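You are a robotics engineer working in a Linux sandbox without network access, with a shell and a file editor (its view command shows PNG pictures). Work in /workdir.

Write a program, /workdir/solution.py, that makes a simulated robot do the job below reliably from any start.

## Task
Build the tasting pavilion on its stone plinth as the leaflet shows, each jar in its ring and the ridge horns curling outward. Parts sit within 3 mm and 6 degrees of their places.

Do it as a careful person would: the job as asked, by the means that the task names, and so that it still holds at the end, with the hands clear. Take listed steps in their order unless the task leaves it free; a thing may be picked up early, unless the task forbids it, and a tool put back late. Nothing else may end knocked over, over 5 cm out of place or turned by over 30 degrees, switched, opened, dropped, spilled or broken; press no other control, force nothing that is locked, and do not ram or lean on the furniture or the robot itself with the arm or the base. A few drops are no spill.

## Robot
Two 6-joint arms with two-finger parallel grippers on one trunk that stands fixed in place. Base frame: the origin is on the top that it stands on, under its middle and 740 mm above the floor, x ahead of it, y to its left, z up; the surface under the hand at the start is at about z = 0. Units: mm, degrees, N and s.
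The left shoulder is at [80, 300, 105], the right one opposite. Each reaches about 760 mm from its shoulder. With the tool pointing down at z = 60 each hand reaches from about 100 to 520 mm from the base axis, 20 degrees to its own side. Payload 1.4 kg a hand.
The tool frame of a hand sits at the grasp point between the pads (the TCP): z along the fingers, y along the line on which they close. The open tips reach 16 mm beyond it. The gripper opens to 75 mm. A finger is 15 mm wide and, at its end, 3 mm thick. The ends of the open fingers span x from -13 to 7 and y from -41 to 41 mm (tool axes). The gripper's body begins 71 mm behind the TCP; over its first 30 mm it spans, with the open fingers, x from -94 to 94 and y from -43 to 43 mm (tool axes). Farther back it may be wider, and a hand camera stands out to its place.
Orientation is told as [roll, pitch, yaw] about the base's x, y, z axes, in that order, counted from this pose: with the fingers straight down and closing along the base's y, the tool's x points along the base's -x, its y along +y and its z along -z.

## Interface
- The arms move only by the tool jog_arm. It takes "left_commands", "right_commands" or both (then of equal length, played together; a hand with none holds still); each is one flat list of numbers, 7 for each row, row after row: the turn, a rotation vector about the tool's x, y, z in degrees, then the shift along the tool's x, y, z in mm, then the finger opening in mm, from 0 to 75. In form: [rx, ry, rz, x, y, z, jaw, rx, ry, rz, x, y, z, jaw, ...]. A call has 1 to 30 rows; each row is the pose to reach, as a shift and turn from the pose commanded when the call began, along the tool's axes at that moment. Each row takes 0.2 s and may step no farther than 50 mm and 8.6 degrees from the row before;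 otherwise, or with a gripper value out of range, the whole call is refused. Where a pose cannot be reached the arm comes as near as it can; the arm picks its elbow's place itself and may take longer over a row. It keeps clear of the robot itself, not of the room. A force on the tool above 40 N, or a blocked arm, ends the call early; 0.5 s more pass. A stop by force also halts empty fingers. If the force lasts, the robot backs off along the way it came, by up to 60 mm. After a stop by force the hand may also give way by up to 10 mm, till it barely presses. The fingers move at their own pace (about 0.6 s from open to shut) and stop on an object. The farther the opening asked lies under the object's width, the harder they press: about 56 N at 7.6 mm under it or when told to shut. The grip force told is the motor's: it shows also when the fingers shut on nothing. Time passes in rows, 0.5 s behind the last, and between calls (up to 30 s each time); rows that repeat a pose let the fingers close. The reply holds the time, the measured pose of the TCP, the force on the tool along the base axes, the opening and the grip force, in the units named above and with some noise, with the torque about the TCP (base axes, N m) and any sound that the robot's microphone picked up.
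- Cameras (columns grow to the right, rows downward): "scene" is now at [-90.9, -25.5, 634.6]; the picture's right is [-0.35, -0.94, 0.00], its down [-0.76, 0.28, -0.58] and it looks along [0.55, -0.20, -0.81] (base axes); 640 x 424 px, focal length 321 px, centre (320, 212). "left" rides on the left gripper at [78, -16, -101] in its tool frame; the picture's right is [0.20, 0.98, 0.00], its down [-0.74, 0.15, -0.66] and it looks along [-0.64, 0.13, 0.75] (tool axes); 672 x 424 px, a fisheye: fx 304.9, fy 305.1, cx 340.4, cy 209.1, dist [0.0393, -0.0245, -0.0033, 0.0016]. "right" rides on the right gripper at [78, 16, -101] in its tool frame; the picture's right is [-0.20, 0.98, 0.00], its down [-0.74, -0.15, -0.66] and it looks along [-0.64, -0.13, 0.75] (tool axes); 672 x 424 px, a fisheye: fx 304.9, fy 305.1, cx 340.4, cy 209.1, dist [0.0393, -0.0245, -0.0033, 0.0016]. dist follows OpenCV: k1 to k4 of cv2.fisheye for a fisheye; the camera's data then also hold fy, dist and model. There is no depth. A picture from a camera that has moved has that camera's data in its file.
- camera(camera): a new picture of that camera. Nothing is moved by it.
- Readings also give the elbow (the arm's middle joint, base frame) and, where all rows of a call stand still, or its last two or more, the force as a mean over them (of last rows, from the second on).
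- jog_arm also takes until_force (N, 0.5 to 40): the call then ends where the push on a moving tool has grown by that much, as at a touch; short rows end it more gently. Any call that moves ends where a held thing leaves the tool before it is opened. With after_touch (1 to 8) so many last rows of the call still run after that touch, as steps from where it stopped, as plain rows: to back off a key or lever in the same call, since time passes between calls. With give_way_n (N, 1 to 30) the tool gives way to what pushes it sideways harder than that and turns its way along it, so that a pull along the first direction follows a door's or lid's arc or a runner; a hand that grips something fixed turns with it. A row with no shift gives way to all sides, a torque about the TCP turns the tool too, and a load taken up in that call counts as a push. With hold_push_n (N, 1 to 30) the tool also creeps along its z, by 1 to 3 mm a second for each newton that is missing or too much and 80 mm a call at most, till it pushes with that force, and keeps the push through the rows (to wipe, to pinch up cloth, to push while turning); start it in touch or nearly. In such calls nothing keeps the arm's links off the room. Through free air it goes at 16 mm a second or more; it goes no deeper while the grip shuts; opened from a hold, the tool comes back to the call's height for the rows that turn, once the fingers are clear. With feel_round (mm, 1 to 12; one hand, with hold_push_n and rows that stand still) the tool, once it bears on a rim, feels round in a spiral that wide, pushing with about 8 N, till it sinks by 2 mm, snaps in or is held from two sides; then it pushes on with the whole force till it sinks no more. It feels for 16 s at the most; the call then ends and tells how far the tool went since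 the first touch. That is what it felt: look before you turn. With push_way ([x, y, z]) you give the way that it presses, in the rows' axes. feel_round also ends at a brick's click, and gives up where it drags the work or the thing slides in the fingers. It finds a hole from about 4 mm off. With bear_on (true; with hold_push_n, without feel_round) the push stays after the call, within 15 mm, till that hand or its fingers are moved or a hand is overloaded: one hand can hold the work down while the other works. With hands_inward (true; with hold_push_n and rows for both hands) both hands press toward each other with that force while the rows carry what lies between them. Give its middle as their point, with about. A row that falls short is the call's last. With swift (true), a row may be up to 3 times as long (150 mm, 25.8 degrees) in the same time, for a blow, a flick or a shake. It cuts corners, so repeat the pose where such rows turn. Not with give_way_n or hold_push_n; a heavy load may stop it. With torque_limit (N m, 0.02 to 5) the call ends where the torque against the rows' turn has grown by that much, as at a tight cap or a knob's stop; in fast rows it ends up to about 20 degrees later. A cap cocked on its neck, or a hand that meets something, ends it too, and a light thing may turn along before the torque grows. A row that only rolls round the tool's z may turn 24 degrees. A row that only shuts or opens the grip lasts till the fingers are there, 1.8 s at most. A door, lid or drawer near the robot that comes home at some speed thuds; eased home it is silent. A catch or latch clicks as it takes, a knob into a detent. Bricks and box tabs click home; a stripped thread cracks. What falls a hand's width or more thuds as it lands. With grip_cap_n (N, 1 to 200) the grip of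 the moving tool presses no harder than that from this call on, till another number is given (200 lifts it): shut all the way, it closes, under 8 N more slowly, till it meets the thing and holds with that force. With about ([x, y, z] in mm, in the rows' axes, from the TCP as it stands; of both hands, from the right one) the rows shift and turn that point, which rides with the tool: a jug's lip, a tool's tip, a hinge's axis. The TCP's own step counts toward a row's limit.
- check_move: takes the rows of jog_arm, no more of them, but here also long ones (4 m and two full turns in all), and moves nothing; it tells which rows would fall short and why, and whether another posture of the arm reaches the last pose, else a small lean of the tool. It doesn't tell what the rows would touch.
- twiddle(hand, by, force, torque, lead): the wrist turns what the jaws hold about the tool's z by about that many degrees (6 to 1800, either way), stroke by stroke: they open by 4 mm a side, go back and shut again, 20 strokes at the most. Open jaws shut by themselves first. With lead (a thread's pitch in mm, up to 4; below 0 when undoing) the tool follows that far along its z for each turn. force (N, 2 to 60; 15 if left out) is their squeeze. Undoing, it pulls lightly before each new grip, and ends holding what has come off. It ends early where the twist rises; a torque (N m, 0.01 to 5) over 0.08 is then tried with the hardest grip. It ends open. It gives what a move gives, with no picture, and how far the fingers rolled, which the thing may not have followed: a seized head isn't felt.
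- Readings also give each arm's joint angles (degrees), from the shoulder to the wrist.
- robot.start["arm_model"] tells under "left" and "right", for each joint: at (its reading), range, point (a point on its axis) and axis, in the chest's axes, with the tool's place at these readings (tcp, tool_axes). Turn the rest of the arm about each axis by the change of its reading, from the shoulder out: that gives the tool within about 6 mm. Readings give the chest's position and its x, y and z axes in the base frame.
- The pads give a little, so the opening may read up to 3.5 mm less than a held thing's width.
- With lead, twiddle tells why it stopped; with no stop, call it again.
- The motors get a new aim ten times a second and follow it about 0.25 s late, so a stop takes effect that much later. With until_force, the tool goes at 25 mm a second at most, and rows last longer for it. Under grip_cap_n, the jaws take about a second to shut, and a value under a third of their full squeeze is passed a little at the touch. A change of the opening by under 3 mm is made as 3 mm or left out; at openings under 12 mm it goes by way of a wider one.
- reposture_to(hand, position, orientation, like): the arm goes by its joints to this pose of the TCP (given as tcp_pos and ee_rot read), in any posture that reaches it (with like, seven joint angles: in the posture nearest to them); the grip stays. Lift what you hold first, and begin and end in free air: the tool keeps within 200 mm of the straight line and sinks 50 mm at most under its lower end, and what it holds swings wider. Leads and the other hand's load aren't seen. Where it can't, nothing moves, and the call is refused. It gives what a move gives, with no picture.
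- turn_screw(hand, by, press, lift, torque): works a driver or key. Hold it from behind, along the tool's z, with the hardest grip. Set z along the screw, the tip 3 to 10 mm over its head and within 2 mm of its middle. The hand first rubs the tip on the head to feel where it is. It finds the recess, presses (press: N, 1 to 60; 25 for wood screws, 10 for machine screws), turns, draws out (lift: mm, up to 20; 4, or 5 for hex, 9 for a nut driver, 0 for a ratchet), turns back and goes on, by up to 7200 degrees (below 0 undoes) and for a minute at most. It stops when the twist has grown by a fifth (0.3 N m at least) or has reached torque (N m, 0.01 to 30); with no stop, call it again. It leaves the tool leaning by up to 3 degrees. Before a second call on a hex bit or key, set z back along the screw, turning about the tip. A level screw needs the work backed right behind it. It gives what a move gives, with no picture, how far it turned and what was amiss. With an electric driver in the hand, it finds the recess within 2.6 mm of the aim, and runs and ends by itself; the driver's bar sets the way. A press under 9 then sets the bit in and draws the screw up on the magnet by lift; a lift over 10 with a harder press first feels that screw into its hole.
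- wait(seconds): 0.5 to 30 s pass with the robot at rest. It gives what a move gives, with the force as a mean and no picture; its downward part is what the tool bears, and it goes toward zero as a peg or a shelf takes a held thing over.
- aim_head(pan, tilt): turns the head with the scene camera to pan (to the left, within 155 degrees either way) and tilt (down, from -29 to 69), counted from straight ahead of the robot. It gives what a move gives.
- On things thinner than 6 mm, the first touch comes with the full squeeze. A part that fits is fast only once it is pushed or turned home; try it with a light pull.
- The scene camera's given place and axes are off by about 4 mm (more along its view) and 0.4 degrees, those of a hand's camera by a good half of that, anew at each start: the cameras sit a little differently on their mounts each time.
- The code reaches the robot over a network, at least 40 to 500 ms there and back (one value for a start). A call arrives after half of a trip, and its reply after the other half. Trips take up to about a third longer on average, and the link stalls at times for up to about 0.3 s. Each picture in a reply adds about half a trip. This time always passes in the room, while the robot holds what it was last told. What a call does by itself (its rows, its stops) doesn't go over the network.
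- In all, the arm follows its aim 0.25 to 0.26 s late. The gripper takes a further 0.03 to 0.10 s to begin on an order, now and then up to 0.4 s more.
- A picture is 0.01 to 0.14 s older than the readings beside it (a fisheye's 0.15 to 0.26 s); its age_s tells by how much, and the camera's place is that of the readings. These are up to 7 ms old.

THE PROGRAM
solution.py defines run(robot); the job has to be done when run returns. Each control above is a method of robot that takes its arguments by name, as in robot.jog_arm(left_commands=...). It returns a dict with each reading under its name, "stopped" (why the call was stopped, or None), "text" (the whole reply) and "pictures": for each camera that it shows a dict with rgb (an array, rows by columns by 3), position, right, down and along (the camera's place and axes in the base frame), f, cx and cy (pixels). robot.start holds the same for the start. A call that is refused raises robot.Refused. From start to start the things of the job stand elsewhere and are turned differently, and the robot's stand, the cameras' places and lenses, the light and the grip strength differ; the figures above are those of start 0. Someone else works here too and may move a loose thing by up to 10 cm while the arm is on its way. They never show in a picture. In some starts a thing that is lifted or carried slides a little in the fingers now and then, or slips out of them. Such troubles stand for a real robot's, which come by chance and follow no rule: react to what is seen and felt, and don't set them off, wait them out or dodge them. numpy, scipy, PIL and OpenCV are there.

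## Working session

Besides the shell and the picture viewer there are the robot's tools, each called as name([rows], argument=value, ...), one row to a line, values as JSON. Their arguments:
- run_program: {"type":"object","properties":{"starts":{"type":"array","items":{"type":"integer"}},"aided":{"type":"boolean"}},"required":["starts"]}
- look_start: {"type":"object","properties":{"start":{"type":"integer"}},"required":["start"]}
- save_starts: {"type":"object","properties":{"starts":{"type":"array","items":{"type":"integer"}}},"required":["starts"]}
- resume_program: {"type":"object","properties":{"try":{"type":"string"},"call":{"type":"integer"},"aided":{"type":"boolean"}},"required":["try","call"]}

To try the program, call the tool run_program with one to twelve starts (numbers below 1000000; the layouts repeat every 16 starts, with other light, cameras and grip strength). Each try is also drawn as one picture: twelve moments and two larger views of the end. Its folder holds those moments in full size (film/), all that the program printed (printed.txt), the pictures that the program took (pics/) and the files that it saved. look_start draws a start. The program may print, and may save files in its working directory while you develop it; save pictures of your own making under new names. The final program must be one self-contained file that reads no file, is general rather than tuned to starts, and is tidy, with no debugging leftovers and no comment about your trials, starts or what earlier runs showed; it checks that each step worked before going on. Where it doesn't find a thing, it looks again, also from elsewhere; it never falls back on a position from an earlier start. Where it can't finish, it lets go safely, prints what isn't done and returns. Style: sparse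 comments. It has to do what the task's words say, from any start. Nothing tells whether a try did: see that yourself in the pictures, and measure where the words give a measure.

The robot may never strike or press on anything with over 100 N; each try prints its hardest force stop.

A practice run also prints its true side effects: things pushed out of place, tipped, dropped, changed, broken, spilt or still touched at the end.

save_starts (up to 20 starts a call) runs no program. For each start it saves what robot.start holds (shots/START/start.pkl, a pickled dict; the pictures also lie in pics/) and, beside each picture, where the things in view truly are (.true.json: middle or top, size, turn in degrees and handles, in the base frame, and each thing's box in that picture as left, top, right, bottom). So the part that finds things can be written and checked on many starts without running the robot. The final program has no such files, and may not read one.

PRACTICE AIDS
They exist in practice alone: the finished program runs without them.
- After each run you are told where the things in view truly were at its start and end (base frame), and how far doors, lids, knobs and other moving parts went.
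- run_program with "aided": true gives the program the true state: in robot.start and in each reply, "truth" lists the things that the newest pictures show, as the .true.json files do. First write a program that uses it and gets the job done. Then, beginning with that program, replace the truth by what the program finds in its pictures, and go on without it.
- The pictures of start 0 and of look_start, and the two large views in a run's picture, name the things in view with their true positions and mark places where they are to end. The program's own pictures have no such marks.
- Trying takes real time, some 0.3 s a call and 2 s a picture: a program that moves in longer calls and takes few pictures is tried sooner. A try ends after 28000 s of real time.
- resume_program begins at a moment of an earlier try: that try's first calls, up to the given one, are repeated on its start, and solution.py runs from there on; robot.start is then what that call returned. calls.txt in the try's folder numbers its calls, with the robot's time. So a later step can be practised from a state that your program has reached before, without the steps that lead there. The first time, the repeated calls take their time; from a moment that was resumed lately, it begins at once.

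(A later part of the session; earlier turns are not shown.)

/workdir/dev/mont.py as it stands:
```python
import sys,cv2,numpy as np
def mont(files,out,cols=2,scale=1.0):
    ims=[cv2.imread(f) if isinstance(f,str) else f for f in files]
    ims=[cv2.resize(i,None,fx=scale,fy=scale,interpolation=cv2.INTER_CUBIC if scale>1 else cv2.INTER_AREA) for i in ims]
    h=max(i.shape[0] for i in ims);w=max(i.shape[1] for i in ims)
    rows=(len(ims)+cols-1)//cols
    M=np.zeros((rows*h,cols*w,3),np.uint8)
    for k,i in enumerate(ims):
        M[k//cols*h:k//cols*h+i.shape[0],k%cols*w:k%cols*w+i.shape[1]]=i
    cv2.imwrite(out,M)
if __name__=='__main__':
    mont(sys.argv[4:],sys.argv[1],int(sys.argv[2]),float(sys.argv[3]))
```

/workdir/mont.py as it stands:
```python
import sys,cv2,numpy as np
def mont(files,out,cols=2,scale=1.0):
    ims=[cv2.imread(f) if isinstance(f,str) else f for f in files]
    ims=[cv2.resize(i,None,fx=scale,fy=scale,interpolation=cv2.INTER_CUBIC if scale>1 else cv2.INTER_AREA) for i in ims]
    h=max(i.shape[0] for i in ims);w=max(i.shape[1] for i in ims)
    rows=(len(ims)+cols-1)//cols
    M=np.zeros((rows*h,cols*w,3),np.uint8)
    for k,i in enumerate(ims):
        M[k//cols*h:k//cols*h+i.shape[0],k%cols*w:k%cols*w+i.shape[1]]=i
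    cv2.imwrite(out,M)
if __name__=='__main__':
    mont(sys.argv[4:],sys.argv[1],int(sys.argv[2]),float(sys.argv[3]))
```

View /workdir/start0/pics/000_scene.png

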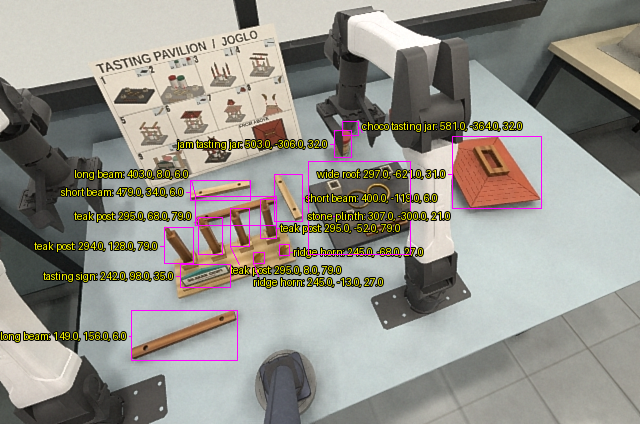

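```bash
cd /workdir; ls start0 start0/pics shots/0 shots/0/pics runs/002_start0 runs/002_start0/pics runs/003_start0 | head -100; cat shots/0/pics/000_scene.true.json | head -c 3500
```

```text
runs/002_start0:
calls.txt
film
film.png
log.pkl
pics
printed.txt
solution.py

runs/002_start0/pics:
000_left.json
000_left.png
000_right.json
000_right.png
000_scene.json
000_scene.png
004_right.json
004_right.png
007_right.json
007_right.png
009_right.json
009_right.png
011_right.json
011_right.png
013_right.json
013_right.png
016_right.json
016_right.png
018_right.json
018_right.png
021_right.json
021_right.png
024_right.json
024_right.png
027_right.json
027_right.png
031_right.json
031_right.png
033_right.json
033_right.png
035_right.json
035_right.png
038_right.json
038_right.png
040_right.json
040_right.png
042_right.json
042_right.png
045_right.json
045_right.png
047_right.json
047_right.png
052_right.json
052_right.png
055_right.json
055_right.png
057_right.json
057_right.png
059_right.json
059_right.png
064_left.json
064_left.png
067_left.json
067_left.png
069_left.json
069_left.png
071_left.json
071_left.png
074_left.json
074_left.png
076_left.json
076_left.png
078_left.json
078_left.png
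081_left.json
081_left.png
084_left.json
084_left.png
087_left.json
087_left.png
089_left.json
089_left.png
090_scene.json
090_scene.png

runs/003_start0:
calls.txt
film
film.png
log.pkl
pics
printed.txt
solution.py

shots/0:
pics
start.pkl

shots/0/pics:
000_left.json
{"time_s": 0.0, "things": [{"name": "teak post", "centre": [294.0, 128.0, 79.0], "size": [16.0, 16.0, 138.0], "yaw": -90.0, "tilt": 0, "foot_top_z": [10.0, 149.0], "box": [164, 227, 193, 263]}, {"name": "teak post", "centre": [295.0, 68.0, 79.0], "size": [16.0, 16.0, 138.0], "yaw": -90.0, "tilt": 0, "foot_top_z": [10.0, 149.0], "box": [198, 217, 222, 254]}, {"name": "teak post", "centre": [295.0, 8.0, 79.0], "size": [16.0, 16.0, 138.0], "yaw": -90.0, "tilt": 0, "foot_top_z": [10.0, 149.0], "box": [230, 208, 249, 246]}, {"name": "teak post", "centre": [295.0, -52.0, 79.0], "size": [16.0, 16.0, 138.0], "yaw": -90.0, "tilt": 0, "foot_top_z": [10.0, 149.0], "box": [260, 199, 276, 238]}, {"name": "jam tasting jar", "centre": [503.0, -306.0, 32.0], "size": [44.0, 44.0, 63.0], "yaw": 1.0, "tilt": 0, "foot_top_z": [0.0, 63.0], "box": [334, 130, 351, 157]}, {"name": "choco tasting jar", "centre": [581.0, -364.0, 32.0], "size": [44.0, 44.0, 63.0], "yaw": -53.0, "tilt": 0, "foot_top_z": [0.0, 63.0], "box": [342, 121, 358, 135]}, {"name": "long beam", "centre": [403.0, 8.0, 6.0], "size": [190.0, 18.0, 12.0], "yaw": -90.0, "tilt": 0, "foot_top_z": [0.0, 12.0], "box": [195, 196, 276, 225]}, {"name": "long beam", "centre": [149.0, 156.0, 6.0], "size": [190.0, 18.0, 12.0], "yaw": 92.0, "tilt": 0, "foot_top_z": [0.0, 12.0], "box": [131, 310, 237, 360]}, {"name": "short beam", "centre": [479.0, 34.0, 6.0], "size": [146.0, 18.0, 12.0], "yaw": 86.0, "tilt": 0, "foot_top_z": [0.0, 12.0], "box": [190, 180, 250, 200]}, {"name":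 "short beam", "centre": [400.0, -119.0, 6.0], "size": [146.0, 18.0, 12.0], "yaw": 5.0, "tilt": 0, "foot_top_z": [0.0, 12.0], "box": [274, 174, 302, 221]}, {"name": "wide roof", "centre": [297.0, -621.0, 31.0], "size": [224.0, 176.0, 61.0], "yaw": 168.0, "tilt": 0, "foot_top_z": [0.0, 61.0], "box": [452, 136, 541, 208]}, {"name": "steep roof", "centre": [562.0, -542.0, 37.0], "size": [104.0, 62.0, 74.0], "yaw": 64.0, "tilt": 0, "foot_top_z": [0.0, 74.0]}, {"name": "ridge horn", "centre": [245.0, -13.0, 27.0], "size": [23.0, 8.0, 33.0], "yaw": -90.0, "tilt": 0, "foot_top_z": [10.0, 43.0], "box": [253, 252, 264, 263]}, {"name": "ridge horn", "centre": [245.0, -68.0, 27.0], "size": [23.0, 8.0, 33.0], "yaw": -90.0, "tilt": 0, "foot_top_z": [10.0, 43.0], "box": [279, 244, 289, 255]}, {"name": "tasting sign", "centre": [242.0, 98.0, 35.0], "size": [90.0, 5.0, 50.0], "yaw": -90.0, "tilt": 0, "foot_top_z": [10.0, 60.0], "box": [180, 264, 230, 287]}, {"name": "stone plinth", "centre": [307.0, -300.0, 21.0], "size": [250.0, 195.0, 42.0], "yaw": -90.0, "tilt": 0, "foot_top_z": [0.0, 42.0], "box": [308, 161, 410, 254]}]}
```

```bash
cd /workdir/dev; cat > t7.py <<'E'
from ba import *
L=pickle.load(open('../runs/002_start0/log.pkl','rb'))
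for i,e in enumerate(L):print(i,e['tag'],e['cam'],np.round(e['pic']['position']),end=' | ')
mont([e['pic']['rgb'][::-1,::-1,::-1] for e in L[:-1]],'../v/a.png',6,.45)
E
python t7.py; cat > t8.py <<'E'
import json,glob,numpy as np
for s in range(16):
    d={}
    for f in glob.glob(f'../shots/{s}/pics/*.true.json'):
        for t in json.load(open(f))['things']:d[(t['name'],tuple(t['centre']))]=t
    print(s,' '.join(f"{k[0].replace('tasting ','').replace('teak ','').replace('stone ','').replace('ridge ','').replace(' ','_')}({k[1][0]:.0f},{k[1][1]:.0f},{t['yaw']:.0f})" for k,t in sorted(d.items())))
E
python t8.py
```

```text
0 plinth right [ 245. -284.  253.] | 1 plinth right [ 279. -284.  227.] | 2 plinth right [ 292. -284.  224.] | 3 plinth right [ 183. -284.  208.] | 4 plinth right [ 126. -284.  194.] | 5 plinth right [ 109. -284.  175.] | 6 plinth right [ 289. -224.  224.] | 7 plinth right [ 263. -361.  231.] | 8 plinth right [ 329. -192.  205.] | 9 plinth right [ 297. -408.  213.] | 10 roof right [ 247. -447.  245.] | 11 roof right [ 160. -374.  204.] | 12 roof right [ 323. -431.  231.] | 13 roof right [ 222. -524.  252.] | 14 roof right [ 329. -308.  202.] | 15 roof right [ 378. -315.  164.] | 16 roof right [ 410. -259.  168.] | 17 roof right [ 331. -257.  179.] | 18 horn right [  44. -120.  220.] | 19 horn right [ 46. -87. 196.] | 20 horn right [ -4. -21. 201.] | 21 horn right [ -4. -21. 201.] | 22 leaf left [331. 207. 267.] | 23 leaf left [371. 145. 237.] | 24 leaf left [374.  43. 237.] | 25 leaf left [380. 142. 166.] | 26 leaf left [379.  42. 169.] | 27 leaf left [284. 181. 266.] | 28 leaf left [160. 207. 258.] | 29 leaf left [127. 196. 210.] | 30 sign left [ 89.  94. 169.] | 31 sign left [140. 252. 175.] | 32 sign left [ 83. 144. 152.] | 33  scene [-91. -26.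 635.] | 0 choco_jar(581,-364,-53) jam_jar(503,-306,1) long_beam(149,156,92) long_beam(403,8,-90) horn(245,-68,-90) horn(245,-13,-90) short_beam(400,-119,5) short_beam(479,34,86) steep_roof(562,-542,64) plinth(307,-300,-90) sign(242,98,-90) post(294,128,-90) post(295,-52,-90) post(295,8,-90) post(295,68,-90) wide_roof(297,-621,168)
1 choco_jar(662,-479,-90) jam_jar(456,-680,-173) long_beam(383,-9,75) long_beam(511,-271,-68) horn(192,-16,-67) horn(213,-66,-67) short_beam(416,211,-118) short_beam(510,73,-68) steep_roof(444,-501,-116) plinth(307,-250,-90) sign(146,85,-67) post(183,133,-67) post(207,78,-67) post(230,22,-67) post(253,-33,-67) wide_roof(193,-551,-78)
2 choco_jar(471,-301,-52) jam_jar(570,-485,-7) long_beam(346,78,-73) long_beam(416,82,-89) horn(223,34,-89) horn(224,-21,-89) short_beam(161,-87,-82) short_beam(358,282,142) steep_roof(620,-349,-52) plinth(307,-200,-90) sign(219,144,-89) post(271,175,-89) post(272,115,-89) post(273,55,-89) post(274,-5,-89) wide_roof(389,-554,178)
3 choco_jar(539,-323,-171) jam_jar(413,-427,136) long_beam(172,191,-154) long_beam(339,35,-92) horn(174,-63,-72) horn(190,-115,-72) short_beam(380,-54,88) short_beam(455,-297,-78) steep_roof(463,-597,52) plinth(257,-300,-90) sign(137,41,-72) post(178,86,-72) post(197,29,-72) post(215,-28,-72) post(233,-85,-72) wide_roof(225,-656,137)
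4 choco_jar(547,-493,117) jam_jar(539,-675,-168) long_beam(221,251,-163) long_beam(391,15,72) horn(209,-86,-92) horn(211,-31,-92) short_beam(455,35,-89) short_beam(511,88,-90) steep_roof(501,-251,-159) plinth(307,-250,-90) sign(211,80,-92) post(260,-72,-92) post(261,-12,-92) post(263,48,-92) post(265,108,-92) wide_roof(324,-594,-61)
5 choco_jar(613,-318,-164) jam_jar(543,-458,-144) long_beam(360,98,-112) long_beam(470,168,-85) horn(127,23,-110) horn(146,74,-110) short_beam(452,-34,95) short_beam(539,108,-92) steep_roof(493,-316,-118) plinth(307,-200,-90) sign(180,179,-110) post(180,20,-110) post(200,77,-110) post(220,134,-110) post(240,190,-110) wide_roof(293,-486,-4)
6 choco_jar(550,-416,-21) jam_jar(163,-352,142) leaflet(617,168,-90) long_beam(359,138,-89) long_beam(410,143,94) horn(216,40,-59) horn(245,-7,-59) short_beam(482,-154,109) short_beam(489,92,-87) steep_roof(595,-317,93) sign(157,133,-59) post(187,186,-59) post(218,135,-59) post(249,84,-59) post(280,32,-59) wide_roof(389,-573,102)
7 choco_jar(393,-639,21) jam_jar(550,-585,60) long_beam(364,-5,-86) long_beam(423,-21,-89) horn(260,0,-89) horn(261,-55,-89) short_beam(473,-45,-101) short_beam(524,9,89) steep_roof(546,-342,36) plinth(307,-300,-90) sign(254,110,-89) post(307,142,-89) post(308,82,-89) post(309,22,-89) post(310,-38,-89) wide_roof(234,-629,0)
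8 choco_jar(428,-531,-72) jam_jar(526,-448,156) long_beam(320,299,19) long_beam(379,89,88) horn(177,16,-118) horn(202,65,-118) short_beam(443,52,-106) short_beam(507,117,-95) steep_roof(610,-340,168) plinth(307,-200,-90) sign(251,164,-118) post(228,6,-118) post(256,59,-118) post(284,112,-118) post(312,166,-118) wide_roof(256,-515,76)
9 choco_jar(413,-413,22) jam_jar(433,-509,42) long_beam(308,122,-91) long_beam(354,50,-94) horn(138,13,-110) horn(157,65,-110) short_beam(397,127,-89) short_beam(454,3,94) steep_roof(469,-256,-141) plinth(257,-200,-90) sign(191,170,-110) post(191,11,-110) post(211,67,-110) post(231,124,-110) post(251,180,-110) wide_roof(231,-523,-100)
10 choco_jar(602,-529,-80) jam_jar(469,-354,39) long_beam(350,228,-92) long_beam(408,194,94) horn(233,71,-92) horn(235,126,-92) short_beam(454,159,-92) short_beam(516,66,105) steep_roof(521,-248,-109) plinth(307,-150,-90) sign(236,236,-92) post(283,85,-92) post(285,145,-92) post(287,205,-92) post(290,265,-92) wide_roof(268,-465,-3)
11 choco_jar(468,-570,58) jam_jar(318,-431,-128) leaflet(485,132,-92) long_beam(103,-100,106) long_beam(304,39,-91) horn(200,-22,-91) horn(201,33,-91) short_beam(350,154,-87) short_beam(498,-264,-158) steep_roof(445,-381,-118) sign(201,143,-91) post(250,-8,-91) post(252,52,-91) post(253,112,-91) post(255,172,-91) wide_roof(144,-545,-12)
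12 choco_jar(493,-413,-129) jam_jar(400,-442,27) long_beam(323,283,157) long_beam(421,53,-93) horn(165,-16,-103) horn(177,38,-103) short_beam(493,130,-90) short_beam(542,63,-90) steep_roof(535,-305,56) plinth(307,-200,-90) sign(199,146,-103) post(217,-12,-103) post(231,47,-103) post(244,106,-103) post(257,164,-103) wide_roof(188,-603,-65)
13 choco_jar(620,-355,72) jam_jar(482,-523,82) long_beam(145,43,-115) long_beam(347,-3,-92) horn(233,-70,-91) horn(234,-15,-91) short_beam(434,48,128) short_beam(488,-113,-102) steep_roof(572,-669,-100) plinth(307,-300,-90) sign(232,96,-91) post(283,-55,-91) post(284,5,-91) post(285,65,-91) post(285,125,-91) wide_roof(208,-578,1)
14 choco_jar(480,-466,-17) jam_jar(459,-308,77) long_beam(99,117,85) long_beam(394,139,-95) horn(201,22,-94) horn(205,77,-94) short_beam(383,-13,-2) short_beam(462,153,75) steep_roof(566,-212,136) plinth(257,-200,-90) sign(210,187,-94) post(252,34,-94) post(256,94,-94) post(260,154,-94) post(265,213,-94) wide_roof(212,-531,-146)
15 choco_jar(486,-547,5) jam_jar(498,-353,26) long_beam(110,59,92) long_beam(507,255,81) horn(278,46,-98) horn(286,100,-98) short_beam(431,19,-71) short_beam(520,-52,-110) steep_roof(517,-209,-179) plinth(307,-200,-90) sign(299,210,-98) post(330,54,-98) post(339,113,-98) post(347,172,-98) post(356,232,-98) wide_roof(244,-476,-164)
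```

View /workdir/v/a.png

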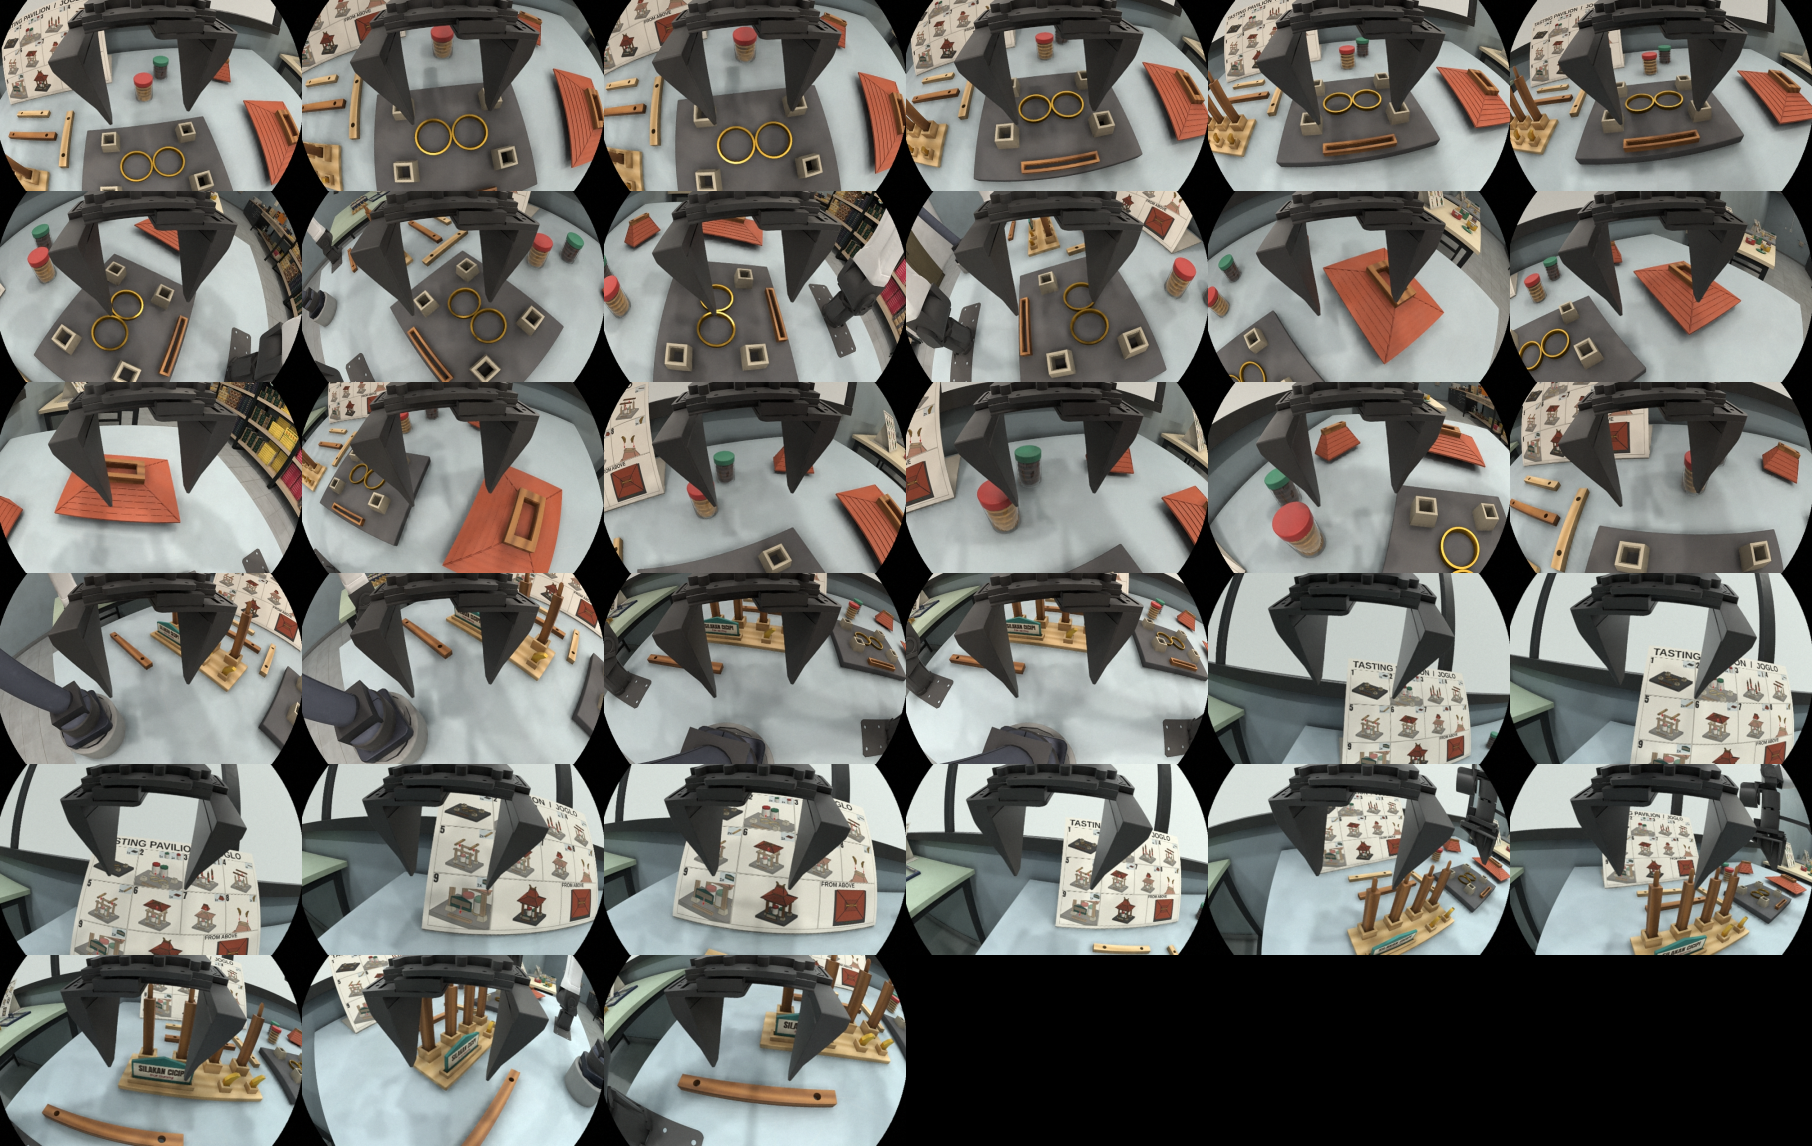

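```bash
cd /workdir/dev; cat > t7.py <<'E'
from ba import *
L=pickle.load(open('../runs/002_start0/log.pkl','rb'))
g=lambda i:L[i]['pic']['rgb'][::-1,::-1,::-1]
mont([g(26)[40:380,130:560],g(25)[40:380,240:670]],'../v/a.png',2,2.2)
o=[]
for s in range(16):
    S=pickle.load(open(f'../shots/{s}/start.pkl','rb'));o.append(S['pictures']['scene']['rgb'][...,::-1])
mont(o,'../v/b.png',4,.78)
E
python t7.py
```

```text
(no output)
```

View /workdir/v/a.png

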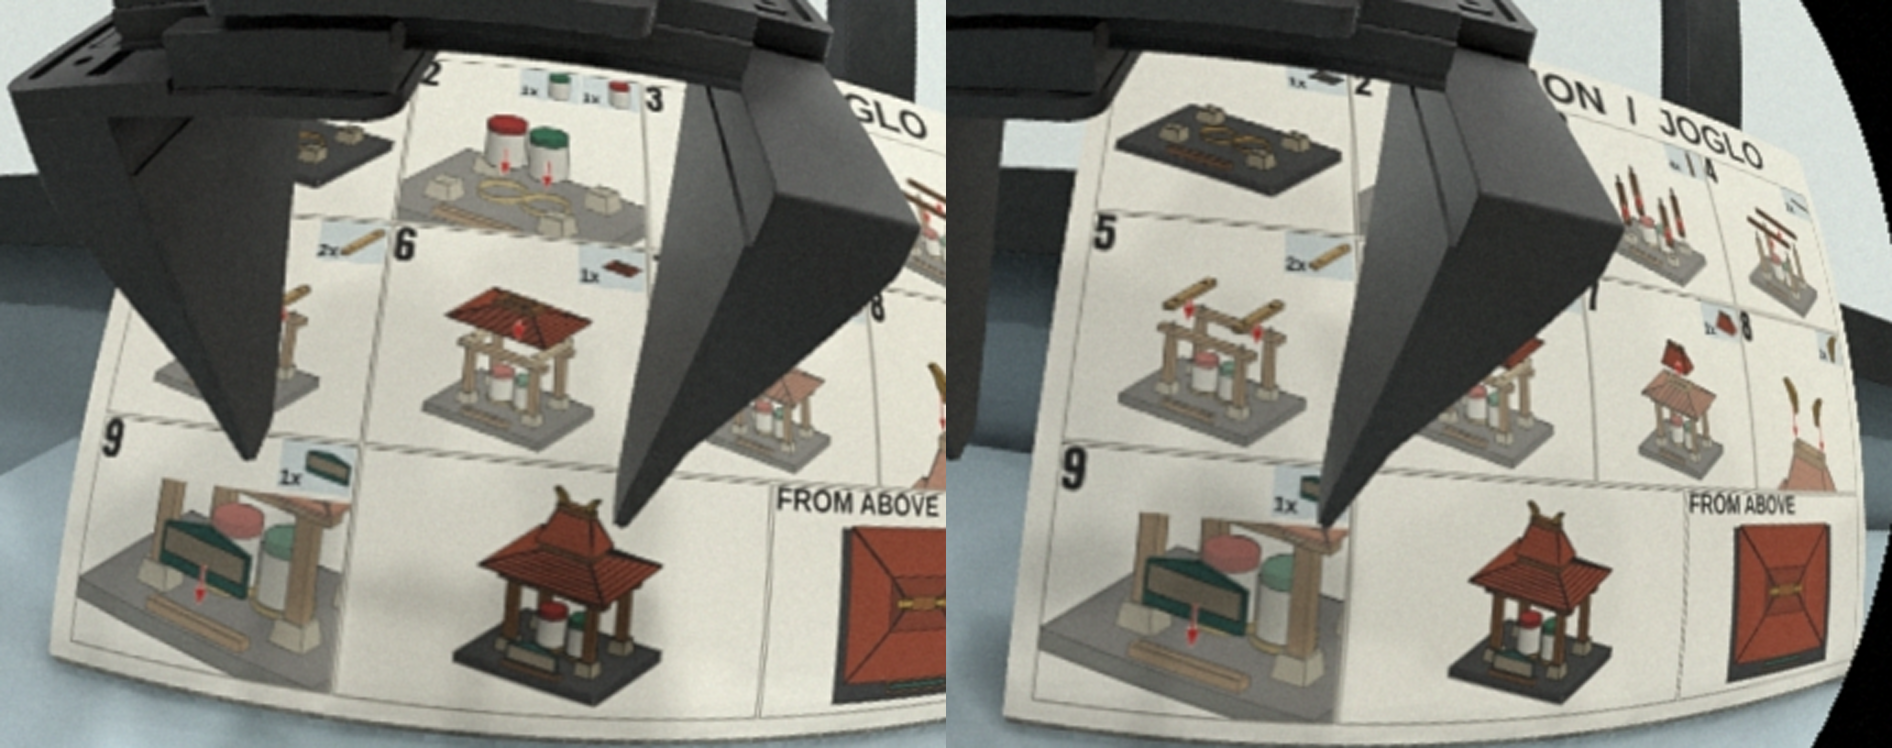

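View /workdir/v/b.png

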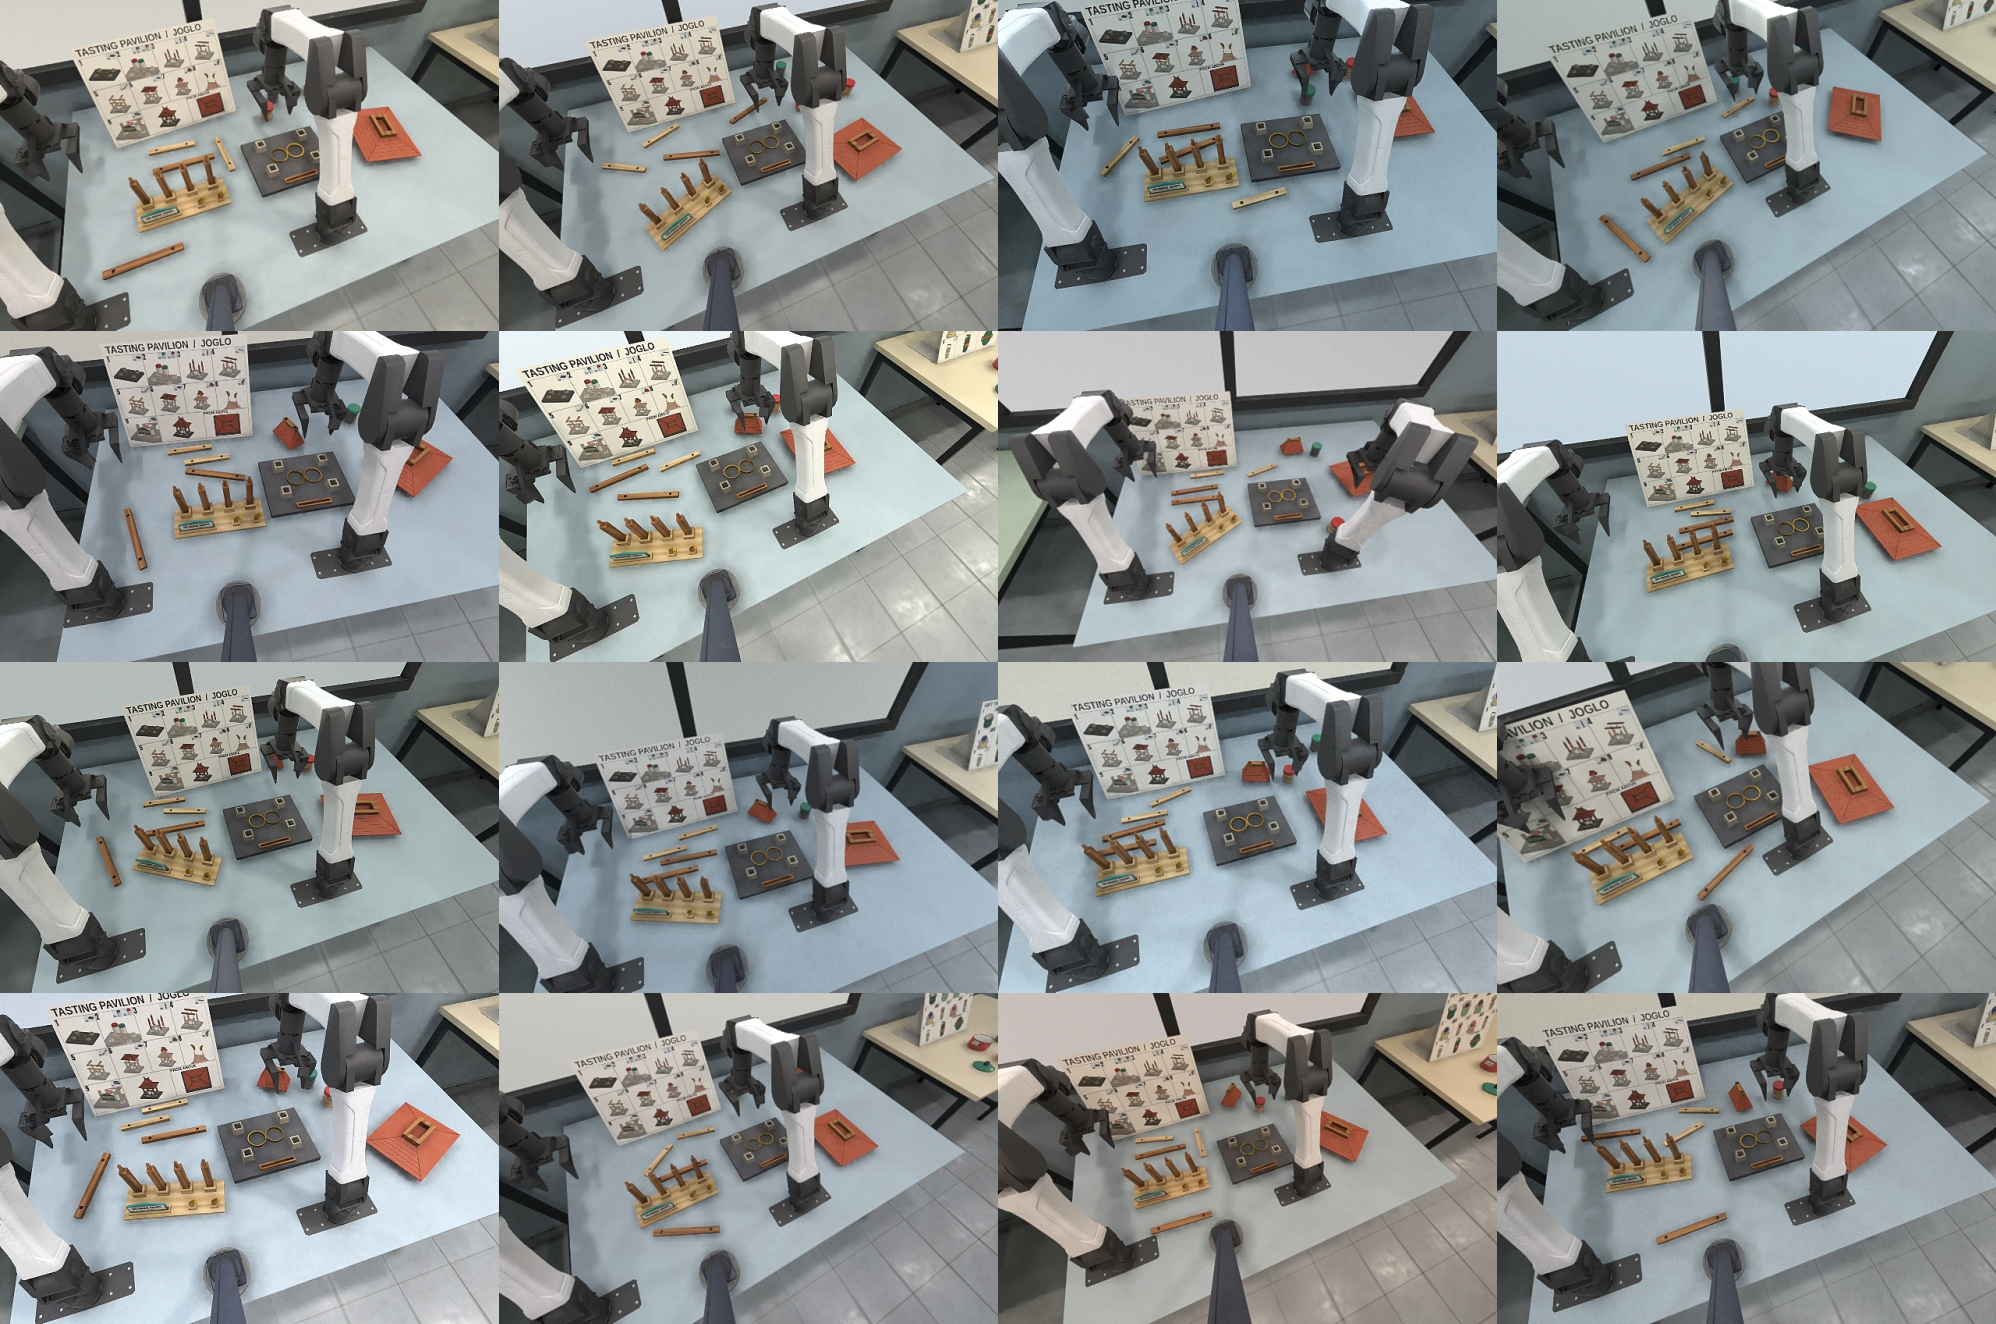

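```bash
cd /workdir/dev; cat > t7.py <<'E'
from ba import *
L=pickle.load(open('../runs/003_start0/log.pkl','rb'))
for i in range(68,len(L)):print(i,L[i]['tag'],L[i]['cam'],np.round(L[i]['pic']['position']),end=' | ')
g=lambda i:L[i]['pic']['rgb'][::-1,::-1,::-1]
mont([g(i) for i in (68,70,71,72,73,74,75,77,79,81,83,86)],'../v/a.png',3,1)
E
python t7.py
```

```text
68 beam right [ 317. -255.  177.] | 69 beam right [ 304. -149.  147.] | 70 beam right [ 313. -112.  151.] | 71 horn right [ 156. -168.  183.] | 72 horn right [132. -73. 174.] | 73 horn right [114. -29. 149.] | 74 horn right [ 186. -201.  143.] | 75 horn right [ 122. -156.  141.] | 76 post right [ 118. -168.  217.] | 77 post right [ 149. -148.  247.] | 78 post right [ 134. -164.  178.] | 79 post left [159. 209. 257.] | 80 post left [127. 196. 189.] | 81 post left [104. 206. 226.] | 82 post left [ 99.  94. 169.] | 83 post left [ 89.  84. 128.] | 84 post left [ 85.  40. 134.] | 85 post left [140. 251. 175.] | 86 back left [415. 277. 178.] | 87 back left [352. 210. 158.] | 88 back left [362. 185. 137.] | 89 back left [333.  82. 129.] | 90  scene [-91. -26. 635.] | 
```

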